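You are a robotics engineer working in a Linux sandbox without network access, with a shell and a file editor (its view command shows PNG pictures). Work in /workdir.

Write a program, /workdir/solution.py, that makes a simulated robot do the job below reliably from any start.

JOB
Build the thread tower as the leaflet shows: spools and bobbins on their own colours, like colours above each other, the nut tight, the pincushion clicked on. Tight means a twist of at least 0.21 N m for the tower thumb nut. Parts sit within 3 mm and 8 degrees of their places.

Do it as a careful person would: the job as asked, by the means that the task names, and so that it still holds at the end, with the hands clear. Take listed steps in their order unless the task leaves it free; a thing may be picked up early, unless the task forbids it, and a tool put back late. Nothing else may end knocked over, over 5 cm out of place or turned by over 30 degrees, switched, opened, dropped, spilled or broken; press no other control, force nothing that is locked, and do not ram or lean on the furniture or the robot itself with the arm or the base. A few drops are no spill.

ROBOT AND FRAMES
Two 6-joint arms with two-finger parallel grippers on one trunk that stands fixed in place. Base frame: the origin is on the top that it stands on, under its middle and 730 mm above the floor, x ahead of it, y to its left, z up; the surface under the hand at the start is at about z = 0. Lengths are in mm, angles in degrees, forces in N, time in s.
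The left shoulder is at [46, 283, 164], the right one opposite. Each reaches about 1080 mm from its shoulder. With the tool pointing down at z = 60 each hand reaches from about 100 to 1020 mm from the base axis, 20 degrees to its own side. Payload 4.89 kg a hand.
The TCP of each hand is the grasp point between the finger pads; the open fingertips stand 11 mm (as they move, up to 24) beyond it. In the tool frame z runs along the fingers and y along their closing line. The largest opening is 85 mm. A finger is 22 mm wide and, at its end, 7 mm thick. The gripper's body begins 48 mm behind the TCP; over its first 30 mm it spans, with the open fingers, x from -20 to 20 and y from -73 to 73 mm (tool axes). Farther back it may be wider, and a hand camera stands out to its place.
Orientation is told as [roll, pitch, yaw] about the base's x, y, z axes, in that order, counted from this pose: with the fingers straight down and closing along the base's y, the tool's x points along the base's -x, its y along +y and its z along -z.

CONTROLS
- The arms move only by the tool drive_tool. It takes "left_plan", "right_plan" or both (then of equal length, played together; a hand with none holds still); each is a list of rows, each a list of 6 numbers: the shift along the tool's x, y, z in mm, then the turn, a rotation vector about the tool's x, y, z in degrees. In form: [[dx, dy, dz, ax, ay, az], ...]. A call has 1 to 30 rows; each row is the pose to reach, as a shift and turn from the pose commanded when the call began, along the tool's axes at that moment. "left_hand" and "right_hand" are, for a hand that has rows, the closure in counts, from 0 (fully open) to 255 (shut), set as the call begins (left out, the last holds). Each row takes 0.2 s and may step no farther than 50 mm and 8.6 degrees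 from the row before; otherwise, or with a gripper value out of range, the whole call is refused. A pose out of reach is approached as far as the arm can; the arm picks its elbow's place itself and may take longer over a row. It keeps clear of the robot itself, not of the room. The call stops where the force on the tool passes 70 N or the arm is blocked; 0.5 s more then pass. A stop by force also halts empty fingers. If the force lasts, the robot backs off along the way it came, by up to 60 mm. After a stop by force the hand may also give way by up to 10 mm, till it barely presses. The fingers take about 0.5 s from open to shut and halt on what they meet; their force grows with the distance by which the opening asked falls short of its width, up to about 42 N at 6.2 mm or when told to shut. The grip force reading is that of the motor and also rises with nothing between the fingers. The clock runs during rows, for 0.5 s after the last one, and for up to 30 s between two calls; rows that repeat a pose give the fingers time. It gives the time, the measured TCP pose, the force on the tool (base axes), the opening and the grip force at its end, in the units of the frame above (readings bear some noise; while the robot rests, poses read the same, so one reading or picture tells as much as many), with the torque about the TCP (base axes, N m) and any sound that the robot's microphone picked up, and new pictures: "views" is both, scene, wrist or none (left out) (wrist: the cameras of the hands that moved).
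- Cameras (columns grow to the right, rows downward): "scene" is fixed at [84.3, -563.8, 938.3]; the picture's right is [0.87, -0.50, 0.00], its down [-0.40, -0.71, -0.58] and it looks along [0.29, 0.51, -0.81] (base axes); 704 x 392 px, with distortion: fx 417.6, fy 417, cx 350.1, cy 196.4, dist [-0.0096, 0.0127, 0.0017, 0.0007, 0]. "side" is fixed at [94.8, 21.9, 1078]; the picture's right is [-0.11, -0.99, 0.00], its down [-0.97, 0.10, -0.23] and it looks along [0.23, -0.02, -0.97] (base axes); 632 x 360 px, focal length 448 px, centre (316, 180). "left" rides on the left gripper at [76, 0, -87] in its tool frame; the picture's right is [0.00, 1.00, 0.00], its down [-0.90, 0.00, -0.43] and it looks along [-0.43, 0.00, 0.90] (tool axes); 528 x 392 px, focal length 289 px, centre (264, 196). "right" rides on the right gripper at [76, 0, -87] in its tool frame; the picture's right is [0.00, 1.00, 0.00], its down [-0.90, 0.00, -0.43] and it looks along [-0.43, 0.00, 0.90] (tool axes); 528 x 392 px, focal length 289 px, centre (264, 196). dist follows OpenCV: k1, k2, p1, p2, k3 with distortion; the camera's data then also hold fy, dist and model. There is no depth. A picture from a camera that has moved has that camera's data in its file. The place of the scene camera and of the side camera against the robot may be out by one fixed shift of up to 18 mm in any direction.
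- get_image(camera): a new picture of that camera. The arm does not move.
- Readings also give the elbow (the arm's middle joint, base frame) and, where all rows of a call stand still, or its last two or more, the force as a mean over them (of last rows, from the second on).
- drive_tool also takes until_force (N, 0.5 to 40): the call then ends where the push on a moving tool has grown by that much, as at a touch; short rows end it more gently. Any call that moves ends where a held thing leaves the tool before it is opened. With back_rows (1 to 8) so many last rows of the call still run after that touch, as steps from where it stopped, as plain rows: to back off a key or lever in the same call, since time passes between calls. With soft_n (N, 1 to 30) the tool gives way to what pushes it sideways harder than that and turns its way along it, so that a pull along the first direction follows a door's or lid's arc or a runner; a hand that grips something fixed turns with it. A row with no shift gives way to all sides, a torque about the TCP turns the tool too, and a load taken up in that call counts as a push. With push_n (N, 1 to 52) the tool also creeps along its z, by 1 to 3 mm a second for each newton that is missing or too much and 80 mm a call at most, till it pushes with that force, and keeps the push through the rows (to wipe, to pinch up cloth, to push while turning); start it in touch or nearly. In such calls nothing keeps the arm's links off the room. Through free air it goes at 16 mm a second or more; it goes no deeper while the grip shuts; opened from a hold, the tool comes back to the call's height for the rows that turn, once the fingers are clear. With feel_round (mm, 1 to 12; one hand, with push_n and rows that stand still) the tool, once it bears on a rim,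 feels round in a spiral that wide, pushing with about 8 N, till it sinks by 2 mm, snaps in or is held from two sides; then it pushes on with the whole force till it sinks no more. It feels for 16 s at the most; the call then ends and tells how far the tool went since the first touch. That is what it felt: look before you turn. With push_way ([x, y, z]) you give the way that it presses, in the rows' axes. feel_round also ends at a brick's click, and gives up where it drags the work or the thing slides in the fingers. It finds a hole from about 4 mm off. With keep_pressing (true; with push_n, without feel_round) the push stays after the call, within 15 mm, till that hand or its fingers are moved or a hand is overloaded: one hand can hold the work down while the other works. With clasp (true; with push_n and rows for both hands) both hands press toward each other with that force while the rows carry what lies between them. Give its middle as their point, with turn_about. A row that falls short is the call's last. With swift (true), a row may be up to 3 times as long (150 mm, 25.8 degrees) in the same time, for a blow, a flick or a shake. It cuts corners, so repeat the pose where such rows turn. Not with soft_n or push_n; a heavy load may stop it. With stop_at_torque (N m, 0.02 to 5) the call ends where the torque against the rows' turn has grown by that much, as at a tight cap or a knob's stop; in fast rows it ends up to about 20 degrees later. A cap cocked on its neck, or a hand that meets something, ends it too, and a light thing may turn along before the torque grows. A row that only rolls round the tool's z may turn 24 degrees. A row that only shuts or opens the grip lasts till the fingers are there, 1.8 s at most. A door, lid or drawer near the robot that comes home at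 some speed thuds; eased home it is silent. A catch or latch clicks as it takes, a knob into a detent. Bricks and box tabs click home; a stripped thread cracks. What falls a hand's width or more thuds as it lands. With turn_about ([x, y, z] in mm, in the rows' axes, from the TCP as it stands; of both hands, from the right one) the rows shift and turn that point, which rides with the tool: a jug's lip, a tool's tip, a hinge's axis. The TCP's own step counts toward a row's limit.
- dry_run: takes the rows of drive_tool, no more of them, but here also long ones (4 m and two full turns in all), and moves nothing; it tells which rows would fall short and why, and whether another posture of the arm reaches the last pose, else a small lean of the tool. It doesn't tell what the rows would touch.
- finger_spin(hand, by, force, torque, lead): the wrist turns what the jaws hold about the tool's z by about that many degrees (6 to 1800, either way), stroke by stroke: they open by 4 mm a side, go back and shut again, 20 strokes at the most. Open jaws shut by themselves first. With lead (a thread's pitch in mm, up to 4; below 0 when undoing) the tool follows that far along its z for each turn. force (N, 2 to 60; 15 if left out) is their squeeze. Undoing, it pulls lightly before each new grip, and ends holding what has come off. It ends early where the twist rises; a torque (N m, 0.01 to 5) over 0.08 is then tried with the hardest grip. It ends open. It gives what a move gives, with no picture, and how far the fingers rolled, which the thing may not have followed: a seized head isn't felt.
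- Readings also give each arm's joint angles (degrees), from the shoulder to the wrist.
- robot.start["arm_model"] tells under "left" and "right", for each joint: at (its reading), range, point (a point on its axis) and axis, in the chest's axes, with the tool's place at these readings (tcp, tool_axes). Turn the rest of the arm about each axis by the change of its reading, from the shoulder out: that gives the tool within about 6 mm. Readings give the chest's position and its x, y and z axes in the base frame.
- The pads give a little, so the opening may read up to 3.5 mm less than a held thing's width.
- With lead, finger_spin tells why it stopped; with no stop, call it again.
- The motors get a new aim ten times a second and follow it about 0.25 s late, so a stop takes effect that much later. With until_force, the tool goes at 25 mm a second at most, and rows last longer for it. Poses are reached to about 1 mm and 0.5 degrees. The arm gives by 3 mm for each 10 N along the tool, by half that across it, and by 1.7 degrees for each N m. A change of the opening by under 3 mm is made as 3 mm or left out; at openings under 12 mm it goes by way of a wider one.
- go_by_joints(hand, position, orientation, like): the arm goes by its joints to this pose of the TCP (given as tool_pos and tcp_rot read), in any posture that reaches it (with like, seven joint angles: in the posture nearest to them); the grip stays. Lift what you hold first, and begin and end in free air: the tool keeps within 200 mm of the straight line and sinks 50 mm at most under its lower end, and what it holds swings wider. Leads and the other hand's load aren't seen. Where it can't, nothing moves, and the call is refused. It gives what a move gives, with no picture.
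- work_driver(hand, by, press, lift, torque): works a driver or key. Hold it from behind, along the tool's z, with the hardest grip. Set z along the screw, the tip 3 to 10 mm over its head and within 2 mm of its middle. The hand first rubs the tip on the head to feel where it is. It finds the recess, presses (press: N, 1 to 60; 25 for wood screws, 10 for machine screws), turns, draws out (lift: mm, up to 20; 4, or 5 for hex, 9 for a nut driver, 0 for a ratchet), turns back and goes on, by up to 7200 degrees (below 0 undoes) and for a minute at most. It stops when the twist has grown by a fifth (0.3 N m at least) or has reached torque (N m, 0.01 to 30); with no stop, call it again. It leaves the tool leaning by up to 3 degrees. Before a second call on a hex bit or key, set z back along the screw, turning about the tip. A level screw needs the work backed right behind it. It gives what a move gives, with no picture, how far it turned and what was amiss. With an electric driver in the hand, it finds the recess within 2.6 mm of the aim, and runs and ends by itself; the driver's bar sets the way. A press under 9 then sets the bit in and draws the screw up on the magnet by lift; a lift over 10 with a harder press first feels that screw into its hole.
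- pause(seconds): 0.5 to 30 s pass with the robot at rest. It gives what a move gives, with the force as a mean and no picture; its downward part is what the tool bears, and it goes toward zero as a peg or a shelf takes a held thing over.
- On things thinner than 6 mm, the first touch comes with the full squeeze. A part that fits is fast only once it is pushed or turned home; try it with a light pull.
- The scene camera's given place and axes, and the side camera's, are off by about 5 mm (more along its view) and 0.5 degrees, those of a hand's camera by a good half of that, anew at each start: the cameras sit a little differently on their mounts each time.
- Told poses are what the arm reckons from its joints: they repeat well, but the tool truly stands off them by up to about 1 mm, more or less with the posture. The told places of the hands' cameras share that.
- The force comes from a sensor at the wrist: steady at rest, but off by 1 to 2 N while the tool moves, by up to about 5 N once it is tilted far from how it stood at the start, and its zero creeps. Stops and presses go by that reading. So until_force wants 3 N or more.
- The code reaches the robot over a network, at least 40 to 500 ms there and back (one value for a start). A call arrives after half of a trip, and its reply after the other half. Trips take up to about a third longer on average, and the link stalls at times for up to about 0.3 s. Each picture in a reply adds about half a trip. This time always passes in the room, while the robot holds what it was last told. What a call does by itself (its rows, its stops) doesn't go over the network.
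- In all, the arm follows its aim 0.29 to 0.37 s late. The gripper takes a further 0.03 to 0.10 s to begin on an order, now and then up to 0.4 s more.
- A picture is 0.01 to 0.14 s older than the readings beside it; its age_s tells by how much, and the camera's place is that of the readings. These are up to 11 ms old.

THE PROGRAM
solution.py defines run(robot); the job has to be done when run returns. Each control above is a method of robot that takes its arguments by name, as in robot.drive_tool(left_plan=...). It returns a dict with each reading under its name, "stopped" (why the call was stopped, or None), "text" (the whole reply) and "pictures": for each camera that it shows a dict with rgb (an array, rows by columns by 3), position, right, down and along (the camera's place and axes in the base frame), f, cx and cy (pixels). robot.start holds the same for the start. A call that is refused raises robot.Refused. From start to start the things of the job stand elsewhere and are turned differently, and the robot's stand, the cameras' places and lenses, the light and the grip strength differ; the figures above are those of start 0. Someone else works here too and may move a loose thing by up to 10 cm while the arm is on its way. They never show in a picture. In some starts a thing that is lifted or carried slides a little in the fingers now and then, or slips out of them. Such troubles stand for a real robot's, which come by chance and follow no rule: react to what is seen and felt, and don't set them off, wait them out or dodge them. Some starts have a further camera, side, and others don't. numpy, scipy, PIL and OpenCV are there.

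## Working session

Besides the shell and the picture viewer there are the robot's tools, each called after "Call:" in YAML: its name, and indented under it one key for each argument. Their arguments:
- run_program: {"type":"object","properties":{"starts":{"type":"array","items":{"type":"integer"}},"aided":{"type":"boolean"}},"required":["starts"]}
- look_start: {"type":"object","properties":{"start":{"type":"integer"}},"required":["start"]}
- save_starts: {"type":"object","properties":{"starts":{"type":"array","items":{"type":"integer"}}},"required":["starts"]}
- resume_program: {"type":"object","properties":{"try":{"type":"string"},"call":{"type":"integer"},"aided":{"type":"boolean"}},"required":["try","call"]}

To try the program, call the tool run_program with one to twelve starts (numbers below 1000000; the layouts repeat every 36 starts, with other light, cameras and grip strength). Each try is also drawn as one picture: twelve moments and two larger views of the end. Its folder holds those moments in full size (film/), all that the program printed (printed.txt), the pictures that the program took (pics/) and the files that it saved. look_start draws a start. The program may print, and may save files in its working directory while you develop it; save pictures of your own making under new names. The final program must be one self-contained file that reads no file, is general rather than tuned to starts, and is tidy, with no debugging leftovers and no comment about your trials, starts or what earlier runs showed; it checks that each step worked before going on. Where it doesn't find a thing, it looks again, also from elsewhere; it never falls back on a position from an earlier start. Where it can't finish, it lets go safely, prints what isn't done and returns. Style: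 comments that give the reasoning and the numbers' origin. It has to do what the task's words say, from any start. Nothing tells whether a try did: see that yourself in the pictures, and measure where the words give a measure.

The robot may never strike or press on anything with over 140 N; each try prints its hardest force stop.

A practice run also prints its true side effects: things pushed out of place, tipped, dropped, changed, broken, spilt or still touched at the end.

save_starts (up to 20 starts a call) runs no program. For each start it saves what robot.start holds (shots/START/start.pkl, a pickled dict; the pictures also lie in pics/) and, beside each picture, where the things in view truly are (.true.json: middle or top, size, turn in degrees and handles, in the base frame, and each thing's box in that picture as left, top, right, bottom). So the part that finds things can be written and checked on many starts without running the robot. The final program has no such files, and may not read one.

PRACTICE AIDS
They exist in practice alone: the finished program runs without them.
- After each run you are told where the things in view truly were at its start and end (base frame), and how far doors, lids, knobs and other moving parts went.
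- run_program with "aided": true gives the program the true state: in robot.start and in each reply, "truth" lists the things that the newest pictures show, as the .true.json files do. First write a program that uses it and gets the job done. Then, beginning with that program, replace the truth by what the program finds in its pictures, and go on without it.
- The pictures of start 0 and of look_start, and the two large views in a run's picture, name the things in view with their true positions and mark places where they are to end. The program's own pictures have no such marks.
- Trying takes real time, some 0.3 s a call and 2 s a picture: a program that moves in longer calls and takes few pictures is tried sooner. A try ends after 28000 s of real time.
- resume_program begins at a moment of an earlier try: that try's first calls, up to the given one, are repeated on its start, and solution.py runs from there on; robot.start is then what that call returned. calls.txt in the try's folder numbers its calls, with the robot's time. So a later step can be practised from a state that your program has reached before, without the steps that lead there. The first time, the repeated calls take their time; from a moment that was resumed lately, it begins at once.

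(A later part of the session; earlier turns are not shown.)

```bash
cd /workdir && cat src/p1.py
```

```text
"""Build the thread tower with two arms, guided by the two hand cameras.

Lengths are in mm, angles in degrees, forces in N.  The sizes of the parts
were measured on close pictures and with the jaws.
"""
from dataclasses import dataclass, replace

import cv2
import numpy as np
from scipy.spatial.transform import Rotation


# ---------------------------------------------------------------- the parts

@dataclass(frozen=True, eq=False)
class Kind:
    """The shape of a part.  Heights count from its foot."""
    name: str
    count: int
    body: tuple              # stacked cylinders (radius, top) that enclose it
    rims: tuple = ()         # (radius, height, arc seen from above, arc seen from below): edges round its axis
    flanks: tuple = ()       # (radius, height, radius, height): straight sides
    dome: tuple = None       # (radius, height, half thickness) of a flattened ball
    spots: tuple = None      # (how many, distance from the axis) of a ring of pegs
    peg: "Kind" = None       # the shape of each of them, with its colour disc
    width: float = 0.0       # what the jaws read when they hold it
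    tip: float = 0.0         # height at which the fingertips take it
    band: tuple = None       # heights between which it is widest, unless it is so from end to end
    falls: tuple = ()        # tilts at which it can come to rest after a fall
    two_ended: bool = False  # the same either way up

    @property
    def radius(self):
        return max(radius for radius, _ in self.body)

    @property
    def height(self):
        return self.body[-1][1]

    def underside(self, tilt):
        """How far its lowest point lies below its middle at a tilt."""
        cos, sin = np.cos(np.radians(tilt)), np.sin(np.radians(tilt))
        rings = [(self.body[0][0], 0, 0), self.dome or (0, 0, 0)] + [(*rim[:2], 0) for rim in self.rims]
        return max(np.hypot(radius * sin, bulge * cos) + (self.height / 2 - z) * cos for radius, z, bulge in rings)


# Arcs of a rim, counted from the side that faces the camera.
ALL, FAR, NEAR, NONE = (0, 360), (80, 280), (-60, 60), (0, 0)


def tube_ends(radius, bore, height, arc=ALL):
    return (radius, height, arc, NEAR), (bore, height, ALL, NONE), (radius, 0, NEAR, arc), (bore, 0, NONE, ALL)


SPOOL_PEG = Kind("spool peg", 6, ((3, 55),), rims=((20, 22, ALL, NONE),))
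BOBBIN_PEG = Kind("bobbin peg", 6, ((2.4, 23),), rims=((13, 8, ALL, NONE),))
THIMBLE_PEG = Kind("thimble peg", 2, ((4.5, 19),), rims=((4.1, 19, ALL, NONE), (4.5, 6, NEAR, NONE)),
                   flanks=((4.5, 7.5, 4.5, 17.5),))
BASE = Kind("base", 1, ((100, 22), (7, 154), (4, 186)), spots=(6, 70), peg=SPOOL_PEG)
SPOOL = Kind("spool", 6, ((16, 46),), width=31.3, tip=24, falls=(90,), two_ended=True,
             rims=tube_ends(15.7, 3.75, 46) + ((15, 3, NEAR, NONE), (15, 43, NONE, NEAR)),
             flanks=((15, 5, 15, 41),))
BOBBIN = Kind("bobbin", 6, ((10.3, 11.7),), width=20.2, tip=2, falls=(90,), two_ended=True,
              rims=tube_ends(10.25, 3.05, 11.7, FAR), flanks=((9.8, 2, 9.8, 9.7),))
LONG = Kind("long column", 1, ((14, 64),), width=26.6, tip=44, falls=(90,), two_ended=True,
            rims=tube_ends(13.8, 7.35, 64),
            flanks=((13.9, 4, 13, 18), (11.6, 28, 11.6, 36), (13, 46, 13.9, 60)))
SHORT = Kind("short column", 1, ((14, 28),), width=27.2, tip=10, falls=(90,), two_ended=True,
             rims=tube_ends(13.8, 7.35, 28), flanks=((14, 3, 14, 25),))
TIER = Kind("bobbin tier", 1, ((66, 8), (17, 26)), width=33.6, tip=10.5,
            rims=((16, 26, FAR, NONE),), spots=(6, 50), peg=BOBBIN_PEG)
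TOP = Kind("thimble tier", 1, ((52, 6), (15, 19)), width=29.5, tip=9,
           rims=((52, 6, FAR, NONE), (52, 0, NEAR, NONE), (14.4, 18, ALL, NONE), (6.5, 18, ALL, NONE)),
           spots=(2, 39), peg=THIMBLE_PEG)
NUT = Kind("thumb nut", 1, ((8.5, 4), (14.8, 14)), width=29.0, tip=3, band=(4, 14), falls=(90, 180),
           rims=((14.8, 14, ALL, NEAR), (4, 14, ALL, NONE), (14.8, 4, NEAR, ALL),
                 (8.5, 0, NONE, ALL), (4, 0, NONE, ALL)),
           flanks=((14.8, 5, 14.8, 13),))
THIMBLE = Kind("thimble", 2, ((9.4, 22),), width=17.0, tip=3, band=(0, 3), falls=(97, 180),
               rims=((5.1, 21.7, ALL, NEAR), (9.2, 0.3, NEAR, NEAR), (7.6, 0, NONE, ALL)),
               flanks=((8.3, 4, 7.2, 17),))
CUSHION = Kind("pincushion", 1, ((15.2, 13), (26, 47)), width=50.0, tip=15, band=(27, 31), falls=(70, 180),
               rims=((15.2, 0, NEAR, ALL), (4.5, 0, NONE, ALL), (15.2, 14, NEAR, NEAR)),
               flanks=((15.2, 1, 15.2, 12),), dome=(25.4, 29, 18))
LOOSE_KINDS = (TIER, TOP, SPOOL, LONG, SHORT, NUT, BOBBIN, CUSHION, THIMBLE)

# The colours counter-clockwise round the base and the tier, with their hues.
COLOURS = ("orange", "yellow", "green", "blue", "purple", "red")
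HUES = np.array([18, 47, 125, 223, 266, 357])
LEVELS = (0.0, 7.0)  # a part stands on the table or on a tray's floor
RIM_TOP = 14.0       # of a tray


# ----------------------------------------------------------------- geometry

UP = np.array([0.0, 0.0, 1.0])
inverse, norm = np.linalg.inv, np.linalg.norm


def frame(place=(0, 0, 0), yaw=0.0, lean=0.0):
    """One or many 4 x 4 frames, turned about z by yaw and then about their own y by lean."""
    cos, sin = (function(np.radians(lean))[..., None] for function in (np.cos, np.sin))
    result = np.tile(np.eye(4), np.shape(place)[:-1] + (1, 1))
    result[..., :3, 0] = cos * heading(yaw) - sin * UP
    result[..., :3, 1] = heading(yaw + 90)
    result[..., :3, 2] = sin * heading(yaw) + cos * UP
    result[..., :3, 3] = place
    return result


def shifted(shift, turn=(0, 0, 0)):
    """A 4 x 4 pose from a shift and a rotation vector."""
    pose = np.eye(4)
    pose[:3, :3] = cv2.Rodrigues(np.radians(np.asarray(turn, float)))[0]
    pose[:3, 3] = shift
    return pose


def apply(pose, points):
    """Points carried by one frame, or by each of many."""
    shift = pose[..., None, :3, 3] if np.ndim(points) > 1 else pose[..., :3, 3]
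    return np.asarray(points, float) @ np.swapaxes(pose[..., :3, :3], -1, -2) + shift


def heading(angle):
    angle = np.radians(angle)
    return np.stack([np.cos(angle), np.sin(angle), np.zeros_like(angle)], -1)


def azimuth(vector):
    return np.degrees(np.arctan2(vector[..., 1], vector[..., 0]))


def wrapped(angle, period=360):
    return (angle + period / 2) % period - period / 2


def rim_edge(radius, height, arc=ALL):
    """Points, about 2 mm apart, and tangents of a circle's arc."""
    count = int(np.clip(radius * np.radians(arc[1] - arc[0]) / 2, 16 * (arc[1] - arc[0]) / 360, 28))
    angles = np.interp(np.arange(count) + 0.5, [0, count], arc)
    return np.stack([radius * heading(angles) + height * UP, heading(angles + 90)])


def with_dome(edges, radius, height, bulge, eye):
    """Add a dome's outline to the edges that it doesn't hide.  Stretched to a unit ball, it shows a circle."""
    scale = np.array([radius, radius, bulge])
    sight, points = (eye - height * UP) / scale, (edges[0] - height * UP) / scale
    far = norm(sight)
    circle = rim_edge(radius, 0) / radius @ frame(lean=90 - azimuth(sight[::2]))[:3, :3].T * np.sqrt(1 - far ** -2)
    circle[0] += sight / far ** 2 + height * UP / scale
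    ways = (sight - points) / norm(sight - points, axis=1, keepdims=True)
    passes = norm(points - np.minimum((points * ways).sum(1, keepdims=True), 0) * ways, axis=1)
    return np.concatenate([edges[:, passes > 0.99], circle * scale], 1)


def flank_edges(low_radius, low, high_radius, high, eye):
    """Points and tangents of the two lines along which the eye grazes a cone."""
    at_eye = low_radius + (high_radius - low_radius) * (eye[2] - low) / (high - low)
    angle = np.degrees(np.arccos(np.clip(at_eye / (norm(eye[:2]) + 1e-6), -1, 1)))
    lines = []
    for way in heading(np.array([angle, -angle])):
        start, end = way * low_radius + [0, 0, low], way * high_radius + [0, 0, high]
        points = np.linspace(start, end, int(np.clip((high - low) / 2.5, 3, 10)))
        lines.append(np.stack([points, np.broadcast_to(end - start, points.shape)]))
    return np.concatenate(lines, 1)


def outline(kind, eye):
    """The edges of a part as [points, tangents], seen from eye; all in the part's frame."""
    ahead = np.array([norm(eye[:2]), 0, eye[2]])
    edges = [np.zeros((2, 0, 3))] + [flank_edges(*flank, ahead) for flank in kind.flanks]
    for radius, height, *arcs in kind.rims:
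        edge_on = radius * abs(eye[2] - height) < 1.5 * norm(eye)  # its two sides then merge into one line
        edges.append(rim_edge(radius, height, min(arcs, key=np.ptp) if edge_on else arcs[int(eye[2] < height)]))
    edges = np.concatenate(edges, 1)
    if kind.dome:
        edges = with_dome(edges, *kind.dome, ahead)
    edges = [edges @ frame(yaw=azimuth(eye))[:3, :3].T]
    if kind.spots:
        count, distance = kind.spots
        for spot in distance * heading(np.arange(0, 360, 360 / count)):
            edges.append(outline(kind.peg, eye - spot))
            edges[-1][0] += spot
    return np.concatenate(edges, 1)


def hidden(points, eye, cylinders):
    """Which points lie behind one of the upright cylinders (x, y, radius, bottom, top)."""
    sight = eye - points
    behind = np.zeros(len(points), bool)
    for x, y, radius, bottom, top in cylinders:
        enter, leave = np.sort(np.clip((np.array([[bottom], [top]]) - points[:, 2]) / sight[:, 2], 0, 1), 0)
        offset = [x, y] - points[:, :2]
        nearest = np.clip((offset * sight[:, :2]).sum(1) / (sight[:, :2] ** 2).sum(1), enter, leave)
        behind |= (leave > enter + 0.01) & (norm(offset - nearest[:, None] * sight[:, :2], axis=1) < radius + 1)
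    return behind


def fingertip(opening):
    """How far the fingertips stand beyond the TCP: they swing on links 57.5 mm long."""
    return np.sqrt(57.5 ** 2 - (opening / 2 - 5.7) ** 2) - 33


def finger_sections(opening):
    """Corners of cross-sections of both fingers in the tool frame: [finger, section, corner]."""
    pad, tip = opening / 2, fingertip(opening)
    sections = ((tip, 11, pad, pad + 7), (tip - 15, 11, pad, pad + 8), (tip - 30, 11, pad, pad + 13),
                (tip - 40, 14, pad, pad + 25), (tip - 50, 19.5, pad - 2, pad + 31), (-62, 19.5, 8, 73))
    return np.array([[[(x, side * y, z) for x in (-half, half) for y in (inner, outer)]
                      for z, half, inner, outer in sections] for side in (-1, 1)])


# ----------------------------------------------------------------- pictures

class View:
    """One picture of a hand camera, ready for matching outlines."""

    def __init__(self, picture, arm):
        self.arm, self.tool = arm, arm.told_tool
        axes = np.array([picture["right"], picture["down"], picture["along"]], float).T
        self.told = shifted(picture["position"], Rotation.from_matrix(axes).as_rotvec(degrees=True))
        self.focus = picture["f"]
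        self.centre = np.array([picture["cx"], picture["cy"]]) - 0.5  # counted from a pixel's middle
        self.rgb = cv2.GaussianBlur(np.asarray(picture["rgb"], np.float32), (0, 0), 0.7)

        # Where the scene shows: not at the border and not behind the fingers.
        self.free = np.zeros(self.rgb.shape[:2], np.uint8)
        self.free[3:-3, 3:-3] = 1
        for finger in self.pixels(apply(inverse(self.told @ arm.mount) @ self.tool, finger_sections(arm.opening))):
            for lower, upper in zip(finger, finger[1:]):
                cv2.fillConvexPoly(self.free, cv2.convexHull(np.vstack([lower, upper]).round().astype(np.int32)), 0)

        # The direction of each edge as a doubled angle, so that dark-to-light and light-to-dark agree.
        # Slopes well over the grain (1.5 grey levels a pixel) all count alike, whatever the light.
        slope = cv2.Sobel(self.rgb, -1, 1, 0, scale=1 / 8) + 1j * cv2.Sobel(self.rgb, -1, 0, 1, scale=1 / 8)
        doubled = (slope ** 2).mean(2)
        self.field = (doubled / (np.abs(doubled) + 1.5 ** 2) * self.free).astype(np.complex64)

    @property
    def pose(self):
        return shifted(self.arm.offset) @ self.told @ self.arm.mount

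    @property
    def eye(self):
        return self.pose[:3, 3]

    def pixels(self, seen):
        """Pixels of points given in the camera's frame."""
        return self.centre + self.focus * seen[..., :2] / np.maximum(seen[..., 2:], 1)

    def cells(self, column, row):
        height, width = self.free.shape
        return (np.clip(row + 0.5, 0, height - 1).astype(np.int32) * width
                + np.clip(column + 0.5, 0, width - 1).astype(np.int32))

    def shows(self, points, cylinders=()):
        pixels = self.pixels(apply(inverse(self.pose), points))
        return (self.free.take(self.cells(*pixels.T)) > 0) & ~hidden(points, self.eye, cylinders)

    def colours(self, points, cylinders=()):
        pixels = self.pixels(apply(inverse(self.pose), points[self.shows(points, cylinders)]))
        return self.rgb.reshape(-1, 3)[self.cells(*pixels.T)]

    def agreement(self, poses, edges):
        """For many poses at once: how much of the outline runs along edges, and how much is in view."""
        to_camera = (inverse(self.pose)[:3] @ poses).astype(np.float32)
        points = np.c_[edges[0], np.ones(edges.shape[1])].T.astype(np.float32)
        tangents = edges[1].T.astype(np.float32)
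        x, y, z = (to_camera[:, axis] @ points for axis in range(3))
        dx, dy, dz = (to_camera[:, axis, :3] @ tangents for axis in range(3))
        x, y = x / np.maximum(z, 1), y / np.maximum(z, 1)
        dx, dy = dx - x * dz, dy - y * dz
        cells = self.cells(x * self.focus + float(self.centre[0]), y * self.focus + float(self.centre[1]))
        field = self.field.take(cells)
        along = (field.real * (dy * dy - dx * dx) - field.imag * 2 * dx * dy) / (dx * dx + dy * dy + 1e-9)
        return along.mean(1), self.free.take(cells).mean(1)

    def nearest_edges(self, pixels, normals, reach):
        """Distance along each normal to the best edge within reach, and how clear that edge is (0 to 1)."""
        steps = np.arange(-reach - 0.75, reach + 0.76, 0.25)
        profile = 0
        for aside in (-0.8, 0, 0.8):
            spots = (pixels + aside * normals[:, ::-1] * [-1, 1])[:, None] + steps[:, None] * normals[:, None]
            profile = profile + cv2.remap(self.rgb, spots.astype(np.float32), None, cv2.INTER_CUBIC,
                                          borderMode=cv2.BORDER_REPLICATE) / 3
        slope, steps = norm(profile[:, 4:] - profile[:, :-4], axis=2), steps[3:-3]
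        before, middle, after = slope[:, :-2], slope[:, 1:-1], slope[:, 2:]
        merit = np.sqrt(middle) * (middle >= before) * (middle > after) * np.exp(-0.5 * (steps / reach) ** 2)
        best = np.arange(len(pixels)), merit.argmax(1)
        bend = np.minimum(before[best] - 2 * middle[best] + after[best], -1e-6)
        found = merit[best] > 0
        distance = np.where(found, steps[best[1]] + 0.125 * (before[best] - after[best]) / bend, 0)
        return distance, np.clip(1.5 * self.across(pixels + distance[:, None] * normals, normals), 0, 1) * found
< truncated lines 295-324 >
...es = np.stack([((project(numbers + 0.01 * unit) - pixels) * normals).sum(1) / 0.01
                           for unit in np.eye(len(numbers))], 1)
        step = np.zeros(len(numbers))
        for scale in span / np.array([1, 2, 3, 4, 4]):
            # An edge is good to half a pixel; one far from what the others say hardly counts.
            weight = clarity / (1 + ((distance - slopes @ step) / scale) ** 2) ** 2 / 0.5 ** 2
            step = np.linalg.solve(slopes.T @ (slopes * weight[:, None]) + np.diag(spread ** -2),
                                   slopes.T @ (weight * distance) - numbers / spread ** 2)
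        numbers += step
    # Clutter offers a near edge to many points, but only the real thing has them all run the right way.
    met = clarity * np.exp(-0.5 * ((distance - slopes @ step) / 0.8) ** 2)
    along = np.hstack([views[index].across(*piece) for index, *piece
                       in zip(used, np.split(project(numbers), ends), np.split(normals, ends))])
    return numbers, float(np.mean(met + along) / 2)


@dataclass(eq=False)
class Part:
    kind: Kind
    pose: np.ndarray      # frame at the middle of its foot; x points to the orange disc or to a peg
    colour: int = None
    quality: float = 0.0  # how well its outline matched
    shown: float = 0.0    # how many whole views of it that rests on

    @property
    def place(self):
        return self.pose[:3, 3]

    @property
    def middle(self):
        return apply(self.pose, self.kind.height / 2 * UP)

    @property
    def yaw(self):
        return azimuth(self.pose[:3, 0])

    @property
    def tilt(self):
        return np.degrees(np.arctan2(norm(self.pose[:2, 2]), self.pose[2, 2]))

    @property
    def upright(self):
        return self.tilt < 8

    @property
    def bottom(self):
        return self.middle[2] - self.kind.underside(self.tilt)

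    @property
    def top(self):
        return self.middle[2] + self.kind.underside(180 - self.tilt)

    @property
    def name(self):
        return self.kind.name if self.colour is None else f"{COLOURS[self.colour]} {self.kind.name}"

    def spot(self, index, height):
        count, distance = self.kind.spots
        return apply(self.pose, distance * heading(360 / count * index) + height * UP)

    def cylinders(self):
        """Upright cylinders (x, y, radius, bottom, top) that enclose the part and its pegs."""
        if self.tilt > 20:
            radius = np.hypot(self.kind.radius, self.kind.height / 6)
            thirds = apply(self.pose, np.outer([1, 3, 5], self.kind.height / 6 * UP))
            return [(x, y, radius, self.bottom, self.top) for x, y, _ in thirds]
        x, y, z = self.place
        tops = [top for _, top in self.kind.body]
        result = [(x, y, radius, z + bottom, z + top) for (radius, top), bottom in zip(self.kind.body, [0] + tops)]
        if self.kind.spots:
            radius, top = self.kind.peg.body[0]
            result += [(*self.spot(index, 0)[:2], radius, z + tops[0], z + top) for index in range(self.kind.spots[0])]
        return result


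def cylinders_of(parts, but=None):
    return [cylinder for part in parts if part is not but for cylinder in part.cylinders()]


def visible_outline(group, view, others):
    """What the view can show of some parts' outlines, in the first part's frame, and its share of the whole."""
    pieces, whole = [], 0
    for part in group:
        edges = outline(part.kind, apply(inverse(part.pose), view.eye))
        whole += edges.shape[1]
        points, tangents = edges[:, view.shows(apply(part.pose, edges[0]), cylinders_of(others, part))]
        to_first = inverse(group[0].pose) @ part.pose
        pieces.append(np.stack([apply(to_first, points), tangents @ to_first[:3, :3].T]))
    edges = np.concatenate(pieces, 1)
    return edges, edges.shape[1] / whole


def measure(part, views, others=(), riders=(), axes=None, spread=(5, 5, 0, 0, 0, 5), reach=4.0):
    """The part as the views show it, starting from where it is believed to be.

    It may shift along and turn about the given axes (else the robot's, through its middle) by about spread.
    Riders move with it and lend their outlines; others may hide some of it.
    """
    outlines, shares = zip(*(visible_outline([part, *riders], view, others) for view in views))
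    axes = frame(part.middle) if axes is None else axes
    cameras, inner = [inverse(view.pose) @ axes for view in views], inverse(axes) @ part.pose
    spread = np.array(spread, float)
    if not part.kind.spots and abs(part.tilt - 90) > 70:
        spread[5] = 0  # a round part on its end shows no turn
    freedoms = np.eye(6)[spread > 0]

    def moved(numbers):
        return shifted(*(numbers @ freedoms).reshape(2, 3)) @ inner

    numbers, quality = fit_outlines(views, outlines, lambda numbers: cameras @ moved(numbers), spread[spread > 0], reach)
    return Part(part.kind, axes @ moved(numbers), part.colour, quality, sum(shares))


def measure_turn(tier, views, others=(), **options):
    """A tier, anywhere in its 8 degrees of play.  Its rims match at any turn, so its pegs and discs alone decide."""
    pegs = replace(tier.kind, rims=())
    tries = [measure(Part(tier.kind, tier.pose @ frame(yaw=turn)), views, others, **options)
             for turn in range(-12, 13, 3)]
    return max(tries, key=lambda seen: score([
        view.agreement(seen.pose[None], outline(pegs, apply(inverse(seen.pose), view.eye))) for view in views]))


def score(agreements):
    """One figure from several views' agreements with an outline.  Little seen, little score."""
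    total, shown = np.sum(agreements, 0)
    return (total / (shown + 0.5)).astype(np.float32)


def round_agreement(kind, view, places, axis):
    """A view's agreement with a round part at many places.  Its outline depends only on the slant of the sight."""
    sight = view.eye - places
    across = np.cross(axis, sight) + 1e-6
    far = norm(across, axis=1)
    poses = frame(places)
    poses[:, :3, 1], poses[:, :3, 2] = across / far[:, None], axis
    poses[:, :3, 0] = np.cross(poses[:, :3, 1], axis)
    slants = 8 * np.round(np.degrees(np.arctan2(far, sight @ axis)) / 8)
    result = np.zeros((2, len(places)))
    for slant in np.unique(slants):
        alike = slants == slant
        eye = norm(sight[alike], axis=1).mean() * frame(lean=slant)[:3, 2]
        result[:, alike] = view.agreement(poses[alike], outline(kind, eye))
    return result


def square(centre, half):
    return centre[:2] - half, centre[:2] + half


def grid(area, pitch, height):
    """Points at one height that cover an area (low corner, high corner)."""
    xs, ys = (np.arange(low, high + pitch, pitch) for low, high in zip(*area))
    return np.stack(np.broadcast_arrays(xs[:, None], ys, height), -1).astype(float)


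def crowds(kind, tilt, middles, others):
    """Whether a part with its middle there would take up the room of one of the others."""
    half = kind.radius if abs(tilt - 90) > 70 else min(kind.radius, kind.height / 2)
    heights, crowded = middles[..., 2], np.zeros(middles.shape[:-1], bool)
    for x, y, radius, bottom, top in cylinders_of(others):
        beside = np.hypot(middles[..., 0] - x, middles[..., 1] - y) > max(half, radius) + 0.3 * min(half, radius)
        crowded |= ~beside & (heights > bottom - 3) & (heights - kind.underside(tilt) < top - 3)
    return crowded


def peaks(kind, views, area, level, tilt, count, others):
    """The poses in an area's free places where a round part, resting at a tilt, agrees best with all views.

    The level that it rests on is a height, or a function that gives the height at each place.
    """
    points = grid(area, np.clip(kind.radius / 6, 1.5, 2.5), kind.underside(tilt))
    points[..., 2] += level(points) if callable(level) else level
    middles = points.reshape(-1, 3)
    yaws = np.arange(0.0, (180 if kind.two_ended else 360) if tilt % 180 else 1, 12)
    axes = frame(np.zeros((len(yaws), 3)), yaws, tilt)[:, :3, 2]
    scores = np.array([score([round_agreement(kind, view, middles - kind.height / 2 * axis, axis) for view in views])
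                       for axis in axes])
    turns, scores = scores.argmax(0), scores.max(0)
    scores[scores < cv2.dilate(scores.reshape(points.shape[:2]), np.ones((7, 7))).ravel()] = 0
    scores[crowds(kind, tilt, middles, others)] = 0
    best = np.argsort(-scores)[:min(count, (scores > 0.15).sum())]
    return frame(middles[best] - kind.height / 2 * axes[turns[best]], yaws[turns[best]], tilt)


def candidates(kind, views, area, others=(), levels=LEVELS, tilts=(0,), count=None):
    """Likely parts of a kind in an area, the best first."""
    poses = []
    for level in levels:
        if not kind.spots:
            poses += [pose for tilt in tilts
                      for pose in peaks(kind, views, area, level, tilt, count or kind.count + 3, others)]
            continue
        # Find one colour disc, or else the rims, and then try every turn about that place.
        rims, distance = (kind.rims, 0) if kind is TOP else (kind.peg.rims, kind.spots[1])
        seed, wider = Kind("seed", 1, (rims[0][:2],), rims), (area[0] - distance, area[1] + distance)
        seeds = peaks(seed, views, wider, level, 0, 2 * kind.peg.count, others)[:, :3, 3]
        if len(seeds):
            yaws = np.tile(np.arange(0.0, 360, 2), len(seeds))
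            tries = frame(np.repeat(seeds, 180, 0) - distance * heading(yaws), yaws)
            poses.append(tries[score([view.agreement(tries, outline(kind, 300 * UP)) for view in views]).argmax()])
    return sorted((measure(Part(kind, pose), views, others) for pose in poses), key=lambda part: -part.quality)


def hue_of(colours):
    """Hue and saturation of some pixels.  Glare washes colours out, so the purest half decides."""
    if len(colours) < 4:
        return 0.0, 0.0
    hue, saturation, _ = cv2.cvtColor(colours[None] / 255, cv2.COLOR_RGB2HSV)[0].T
    hue = hue[saturation >= np.median(saturation)]
    return float(hue[np.abs(wrapped(hue[:, None] - hue)).sum(1).argmin()]), float(np.median(saturation))


def tint(part, views, others=()):
    """Hue and saturation of a part's side, if it is a spool or lies there, and else of its upper end."""
    kind, colours = part.kind, [np.zeros((0, 3), np.float32)]
    for view in views:
        eye = apply(inverse(part.pose), view.eye)
        if kind is not SPOOL and abs(part.tilt - 90) > 45:
            points = 0.6 * kind.radius * heading(np.arange(0, 360, 20)) + (kind.height - 1) * (eye[2] > 0) * UP
        elif norm(eye[:2]) > 0.25 * eye[2]:
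            points = np.vstack([0.9 * kind.radius * heading(azimuth(eye) + np.arange(-40, 41, 16)) + z * UP
                                for z in kind.height * np.array([0.26, 0.43, 0.6])])
        else:
            continue  # from straight above only the spool's wood shows
        colours.append(view.colours(apply(part.pose, points), cylinders_of(others, part)))
    return hue_of(np.vstack(colours))


def turn_to_orange(part, views, others=()):
    """Turn the frame of the base or the tier by sixths, so that its x points to the orange disc."""
    radius, height, *_ = part.kind.peg.rims[0]
    ring = 0.87 * radius * heading(np.arange(0, 360, 15))
    hues, purity = np.transpose([
        hue_of(np.vstack([view.colours(part.spot(index, height) + ring, cylinders_of(others, part)) for view in views]))
        for index in range(6)])
    misfits = [np.abs(wrapped(hues - np.roll(HUES, turn))) @ purity for turn in range(6)]
    part.pose = part.pose @ frame(yaw=60.0 * np.argmin(misfits))


def contrast(part, views):
    """How much the colour of a small part differs from nearly all that surrounds it, as a log ratio."""
    found = [0.0]
    for view in views:
        ring = heading(np.arange(0, 360, 20)) @ view.pose[:3, :3].T
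        inner, outer = (view.colours(part.middle + points) for points in (np.vstack([1.5 * ring, 4 * ring]), 16 * ring))
        if len(inner) > 20 and len(outer) > 9:
            found.append(np.percentile(norm(np.log((inner.mean(0) + 10) / (outer + 10)), axis=1), 15))
    return np.median(found[1:] or found)


def conviction(part, views, others):
    """How far the evidence for a measured part exceeds what clutter gives: over 0, it is really there.

    Real parts match by 0.75 and more, clutter by under 0.6.  The mirroring thimble matches less well, but
    nothing else of its shape is without colour.  A small fallen part shows few edges, but stands out as a patch.
    """
    evidence = part.quality - 0.65 if part.shown > 1.2 else -1.0
    if part.kind is THIMBLE:
        saturation = tint(part, views, others)[1]
        evidence += (0.26 if part.upright else 0.08) - saturation * (0.5 if saturation < 0.5 else 1)
    if part.kind in (BOBBIN, THIMBLE, NUT) and not part.upright:
        evidence += 0.8 * min(contrast(part, views), 0.5) - 0.05
    return evidence


def find_tray(views, area):
    """The corners of a tray's floor: the largest patch that has the grey of the area's middle."""
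    points = grid(area, 2.0, LEVELS[1])
    places = points.reshape(-1, 3)
    shown = [np.flatnonzero(view.shows(places)) for view in views]
    cells = np.hstack(shown)
    ratios = np.diff(np.log(np.vstack([view.colours(places) for view in views]) + 5))  # the same in light and shade
    grey = np.median(ratios[norm(places[cells] - places.mean(0), axis=1) < 110], 0)
    votes = np.bincount(cells, (norm(ratios - grey, axis=1) < 0.14) - 0.49, len(places)).reshape(points.shape[:2])
    patches = cv2.morphologyEx((votes > 0).astype(np.uint8), cv2.MORPH_OPEN, np.ones((5, 5)))
    contours = cv2.findContours(patches, cv2.RETR_EXTERNAL, cv2.CHAIN_APPROX_SIMPLE)[0]
    boxes = [box for box in map(cv2.minAreaRect, contours) if all(200 < 2.0 * side < 330 for side in box[1])]
    return points[0, 0, :2] + 2.0 * cv2.boxPoints(boxes[0])[:, ::-1] if boxes else None


def calibrate(arm, views, base):
    """Find how the camera really sits on the hand: so that all views agree on the base's six discs.

    The mount is told to about 3 mm (more along the view) and 0.3 degrees; each posture
    adds a few tenths of a mm of its own.  Returns the base as this arm sees it.
    """
    outlines = [visible_outline([base], view, ())[0] for view in views]
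    cameras = np.array([view.pose for view in views])

    def moved(numbers, posture=0):
        return frame(base.place + [*numbers[6:8], 0] + posture, base.yaw + numbers[8])

    def to_cameras(numbers):
        return inverse(cameras @ shifted(numbers[:3], numbers[3:6])) @ moved(numbers, numbers[9:].reshape(-1, 3))

    spread = [3, 3, 5, 0.3, 0.3, 0.3, 10, 10, 5] + [0.25] * 3 * len(views)
    numbers, quality = fit_outlines(views, outlines, to_cameras, spread, 9.0)
    if quality > 0.7:
        arm.mount = arm.mount @ shifted(numbers[:3], numbers[3:6])
    return Part(BASE, moved(numbers), quality=quality)
```

Call:
run_program:
  starts: [48,50,51,53]
  aided: true

```text
start 48: the program ran to its end; ended at 1434 s after 672 calls; force stops 0; side effects: none; picture: runs/037_start48/film.png
truly, at the start (base frame, mm): thread tower base middle [224.0, -89.0, 93.0], turned 3.0 degrees; wooden spool middle [397.0, 283.0, 30.0], turned 68.0 degrees; matching bobbin middle [221.0, 234.0, 13.0], turned 17.0 degrees; wooden spool middle [486.0, 224.0, 23.0], turned 85.0 degrees; matching bobbin middle [296.0, 210.0, 13.0], turned -90.0 degrees; wooden spool middle [422.0, 144.0, 30.0], turned -90.0 degrees; matching bobbin middle [238.0, 276.0, 13.0], turned -90.0 degrees; wooden spool middle [489.0, 123.0, 23.0], turned -106.0 degrees; matching bobbin middle [282.0, 170.0, 13.0], turned 139.0 degrees; wooden spool middle [360.0, 136.0, 30.0], turned 28.0 degrees; matching bobbin middle [408.0, 221.0, 13.0], turned 104.0 degrees; wooden spool middle [340.0, 193.0, 30.0], turned -32.0 degrees; matching bobbin middle [296.0, 276.0, 13.0], turned -90.0 degrees; long column middle [415.0, 82.0, 39.0], turned -90.0 degrees; short column middle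 [362.0, 67.0, 21.0], turned 19.0 degrees; bobbin tier middle [356.0, -439.0, 20.0], turned 79.0 degrees
truly, at the end (base frame, mm): thread tower base middle [224.0, -90.0, 93.0], turned 2.0 degrees; wooden spool middle [261.0, -150.0, 45.0], turned 67.0 degrees; matching bobbin middle [251.0, -133.0, 100.0], turned 6.0 degrees; wooden spool middle [293.0, -87.0, 45.0], turned 50.0 degrees; matching bobbin middle [274.0, -89.0, 100.0], turned -93.0 degrees; wooden spool middle [256.0, -29.0, 45.0], turned -93.0 degrees; matching bobbin middle [247.0, -47.0, 100.0], turned -62.0 degrees; wooden spool middle [186.0, -31.0, 45.0], turned -107.0 degrees; matching bobbin middle [198.0, -47.0, 100.0], turned 89.0 degrees; wooden spool middle [154.0, -93.0, 45.0], turned 27.0 degrees; matching bobbin middle [175.0, -92.0, 100.0], turned -176.0 degrees; wooden spool middle [191.0, -152.0, 45.0], turned -31.0 degrees; matching bobbin middle [201.0, -135.0, 100.0], turned -89.0 degrees; long column middle [223.0, -91.0, 54.0], turned -86.0 degrees; short column middle [223.0, -91.0, 126.0], turned 15.0 degrees; bobbin tier middle [224.0, -90.0, 99.0], turned 2.0 degrees
Trouble: the green bobbin slipped out of the fingers.
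Trouble: the blue bobbin slipped out of the fingers.
Trouble: the thimble tier slipped out of the fingers.
Trouble: the thumb nut slipped out of the fingers.
Trouble: the thimble slipped out of the fingers.
Trouble: the thimble slipped out of the fingers.
Stopped: there is no way to grip the thimble.
Not done: 1 x thimble to set, 1 x pincushion to set.

start 50: the program ran to its end; ended at 1688 s after 980 calls; force stops 0; side effects: none; picture: runs/037_start50/film.png
truly, at the start (base frame, mm): thread tower base middle [216.0, -25.0, 93.0], turned 176.0 degrees; wooden spool middle [283.0, 185.0, 30.0], turned 110.0 degrees; matching bobbin middle [238.0, 260.0, 13.0], turned -90.0 degrees; wooden spool middle [491.0, 173.0, 23.0], turned -23.0 degrees; matching bobbin middle [339.0, 236.0, 13.0], turned -3.0 degrees; wooden spool middle [385.0, 322.0, 30.0], turned 18.0 degrees; matching bobbin middle [238.0, 326.0, 13.0], turned -90.0 degrees; wooden spool middle [302.0, 306.0, 30.0], turned 28.0 degrees; matching bobbin middle [494.0, 265.0, 6.0], turned -18.0 degrees; wooden spool middle [486.0, 316.0, 23.0], turned 155.0 degrees; matching bobbin middle [238.0, 194.0, 13.0], turned -90.0 degrees; wooden spool middle [336.0, 179.0, 30.0], turned -114.0 degrees; matching bobbin middle [221.0, 157.0, 13.0], turned -62.0 degrees; long column middle [411.0, 115.0, 39.0], turned 129.0 degrees; short column middle [342.0, 132.0, 21.0], turned -90.0 degrees; bobbin tier middle [405.0, -375.0, 20.0], turned -91.0 degrees
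truly, at the end (base frame, mm): thread tower base middle [216.0, -26.0, 93.0], turned 176.0 degrees; wooden spool middle [185.0, 37.0, 45.0], turned 110.0 degrees; matching bobbin middle [195.0, 19.0, 100.0], turned -6.0 degrees; wooden spool middle [147.0, -21.0, 45.0], turned -11.0 degrees; matching bobbin middle [166.0, -22.0, 100.0], turned -6.0 degrees; wooden spool middle [177.0, -84.0, 45.0], turned 18.0 degrees; matching bobbin middle [187.0, -67.0, 100.0], turned 179.0 degrees; wooden spool middle [248.0, -89.0, 45.0], turned 29.0 degrees; matching bobbin middle [236.0, -72.0, 100.0], turned -21.0 degrees; wooden spool middle [286.0, -31.0, 45.0], turned -175.0 degrees; matching bobbin middle [265.0, -31.0, 100.0], turned -92.0 degrees; wooden spool middle [255.0, 32.0, 45.0], turned -140.0 degrees; matching bobbin middle [245.0, 15.0, 100.0], turned -132.0 degrees; long column middle [216.0, -26.0, 54.0], turned 130.0 degrees; short column middle [216.0, -26.0, 126.0], turned -92.0 degrees; bobbin tier middle [216.0, -26.0, 99.0], turned 175.0 degrees
Trouble: the purple bobbin slipped out of the fingers.
Trouble: the blue bobbin slipped out of the fingers.
Trouble: the thimble tier slipped out of the fingers.
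Trouble: the thumb nut slipped out of the fingers.
Trouble: the thumb nut slipped out of the fingers.
Trouble: the thumb nut hasn't stayed where it was put.
Trouble: the thimble slipped out of the fingers.
Trouble: the thimble slipped out of the fingers.
Trouble: the thimble hasn't stayed where it was put.
Trouble: the thimble slipped out of the fingers.
Trouble: the thimble slipped out of the fingers.
Trouble: the pincushion slipped out of the fingers.
The thread tower is built.

start 51: the program ran to its end; ended at 2124 s after 1148 calls; force stops 0; side effects: none; picture: runs/037_start51/film.png
truly, at the start (base frame, mm): thread tower base middle [320.0, -76.0, 93.0], turned -89.0 degrees; wooden spool middle [472.0, 251.0, 23.0], turned 93.0 degrees; matching bobbin middle [238.0, 210.0, 13.0], turned -90.0 degrees; wooden spool middle [387.0, 266.0, 30.0], turned -57.0 degrees; matching bobbin middle [426.0, 147.0, 13.0], turned 14.0 degrees; wooden spool middle [377.0, 152.0, 30.0], turned -88.0 degrees; matching bobbin middle [238.0, 276.0, 13.0], turned -90.0 degrees; wooden spool middle [486.0, 188.0, 23.0], turned 11.0 degrees; matching bobbin middle [288.0, 173.0, 13.0], turned -84.0 degrees; wooden spool middle [422.0, 210.0, 30.0], turned -90.0 degrees; matching bobbin middle [223.0, 170.0, 13.0], turned 18.0 degrees; wooden spool middle [489.0, 132.0, 23.0], turned 56.0 degrees; matching bobbin middle [296.0, 276.0, 13.0], turned -90.0 degrees; long column middle [411.0, 93.0, 39.0], turned -166.0 degrees; short column middle [306.0, 87.0, 21.0], turned 76.0 degrees; bobbin tier middle [412.0, -432.0, 20.0], turned -90.0 degrees
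truly, at the end (base frame, mm): thread tower base middle [320.0, -76.0, 93.0], turned -89.0 degrees; wooden spool middle [260.0, -111.0, 45.0], turned 89.0 degrees; matching bobbin middle [277.0, -101.0, 100.0], turned -99.0 degrees; wooden spool middle [320.0, -146.0, 45.0], turned -59.0 degrees; matching bobbin middle [320.0, -125.0, 100.0], turned 52.0 degrees; wooden spool middle [381.0, -110.0, 45.0], turned -88.0 degrees; matching bobbin middle [363.0, -100.0, 100.0], turned -84.0 degrees; wooden spool middle [379.0, -40.0, 45.0], turned -11.0 degrees; matching bobbin middle [363.0, -50.0, 100.0], turned -56.0 degrees; wooden spool middle [319.0, -6.0, 45.0], turned -90.0 degrees; matching bobbin middle [319.0, -26.0, 100.0], turned -6.0 degrees; wooden spool middle [259.0, -42.0, 45.0], turned 54.0 degrees; matching bobbin middle [276.0, -51.0, 100.0], turned -91.0 degrees; long column middle [320.0, -76.0, 54.0], turned -168.0 degrees; short column middle [320.0, -77.0, 126.0], turned 67.0 degrees; bobbin tier middle [320.0, -76.0, 99.0], turned -89.0 degrees
Trouble: the purple spool has been moved.
Trouble: the orange bobbin slipped out of the fingers.
Trouble: the green bobbin slipped out of the fingers.
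Trouble: the thimble tier slipped out of the fingers.
Trouble: the thumb nut slipped out of the fingers.
Trouble: the thumb nut slipped out of the fingers.
Trouble: the thimble slipped out of the fingers.
Trouble: the thimble slipped out of the fingers.
Trouble: the thimble slipped out of the fingers.
Trouble: the thimble hasn't stayed where it was put.
Trouble: the thimble hasn't stayed where it was put.
Trouble: the thimble slipped out of the fingers.
Trouble: the thimble slipped out of the fingers.
Trouble: the pincushion slipped out of the fingers.
Trouble: the pincushion slipped out of the fingers.
The thread tower is built.

start 53: the program ran to its end; ended at 3447 s after 2934 calls; force stops 5, the hardest at 604 N; side effects: pressed on work table with the arm or base; picture: runs/037_start53/film.png
truly, at the start (base frame, mm): thread tower base middle [304.0, 27.0, 93.0], turned -89.0 degrees; wooden spool middle [333.0, 307.0, 30.0], turned -92.0 degrees; matching bobbin middle [224.0, 250.0, 13.0], turned -176.0 degrees; wooden spool middle [491.0, 212.0, 23.0], turned 147.0 degrees; matching bobbin middle [230.0, 202.0, 13.0], turned -168.0 degrees; wooden spool middle [372.0, 245.0, 30.0], turned -175.0 degrees; matching bobbin middle [286.0, 282.0, 13.0], turned 12.0 degrees; wooden spool middle [303.0, 234.0, 30.0], turned 139.0 degrees; matching bobbin middle [401.0, 332.0, 13.0], turned 21.0 degrees; wooden spool middle [490.0, 370.0, 23.0], turned -39.0 degrees; matching bobbin middle [364.0, 376.0, 13.0], turned -148.0 degrees; wooden spool middle [492.0, 301.0, 23.0], turned -168.0 degrees; matching bobbin middle [309.0, 356.0, 13.0], turned 51.0 degrees; long column middle [415.0, 182.0, 39.0], turned -90.0 degrees; short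 column middle [314.0, 175.0, 21.0], turned -120.0 degrees; bobbin tier middle [412.0, -332.0, 20.0], turned -90.0 degrees
truly, at the end (base frame, mm): thread tower base middle [304.0, 27.0, 93.0], turned -89.0 degrees; wooden spool middle [244.0, -9.0, 45.0], turned -89.0 degrees; matching bobbin middle [260.0, 2.0, 100.0], turned 111.0 degrees; wooden spool middle [305.0, -43.0, 45.0], turned 132.0 degrees; matching bobbin middle [302.0, -23.0, 100.0], turned 140.0 degrees; wooden spool middle [365.0, -7.0, 45.0], turned -177.0 degrees; matching bobbin middle [346.0, 1.0, 100.0], turned 9.0 degrees; wooden spool middle [363.0, 63.0, 45.0], turned 139.0 degrees; matching bobbin middle [347.0, 51.0, 100.0], turned 21.0 degrees; wooden spool middle [302.0, 96.0, 45.0], turned -62.0 degrees; matching bobbin middle [304.0, 77.0, 100.0], turned -147.0 degrees; wooden spool middle [242.0, 61.0, 45.0], turned -168.0 degrees; matching bobbin middle [260.0, 52.0, 100.0], turned 49.0 degrees; long column middle [303.0, 27.0, 54.0], turned -89.0 degrees; short column middle [304.0, 27.0, 126.0], turned -120.0 degrees; bobbin tier middle [303.0, 27.0, 99.0], turned -90.0 degrees
ot's body); the commanded pose is now the measured one.
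Trouble: the right arm was held up: stopped in row 1 (right hand): the arm was blocked (arm near the robot's body); the commanded pose is now the measured one.
Trouble: the right arm was held up: it met something.
Trouble: the right arm was held up: it met something.
Trouble: the right arm was held up: it met something.
Trouble: the right arm was held up: it met something.
Trouble: the right arm was held up: stopped in row 3 (right hand): the arm was blocked (arm near the robot's body); the commanded pose is now the measured one.
Trouble: the right arm was held up: stopped in row 3 (right hand): the force on the tool passed its limit at 79 N (the readings are from after the stop); the commanded pose is now the measured one.
Trouble: the right arm was held up: stopped in row 10 (right hand): the arm was blocked (forearm on something outside); the commanded pose is now the measured one.
Trouble: the right arm was held up: stopped in row 7 (right hand): the arm was blocked (forearm on something outside); the commanded pose is now the measured one.
Trouble: the right arm was held up: stopped in row 9 (right hand): the arm was blocked (forearm on something outside); the commanded pose is now the measured one.
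Trouble: the right arm was held up: stopped in row 11 (right hand): the arm was blocked (forearm on something outside); the commanded pose is now the measured one.
Trouble: the right arm was held up: stopped in row 13 (right hand): the arm was blocked (forearm on something outside); the commanded pose is now the measured one.
Trouble: the right arm was held up: stopped in row 4 (right hand): the arm was blocked (forearm on something outside); the commanded pose is now the measured one.
Trouble: the right arm was held up: stopped in row 8 (right hand): the arm was blocked (forearm on something outside); the commanded pose is now the measured one.
Trouble: the right arm was held up: stopped in row 8 (right hand): the arm was blocked (forearm on something outside); the commanded pose is now the measured one.
Trouble: the right arm was held up: stopped in row 12 (right hand): the arm was blocked (upper arm on something outside); the commanded pose is now the measured one.
Stopped: 24 tries have not taken the tower further.
Stopped: the right arm was held up: stopped in row 6 (right hand): the arm was blocked; the commanded pose is now the measured one.
Not done: 1 x thimble to set, 1 x pincushion to set.
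```

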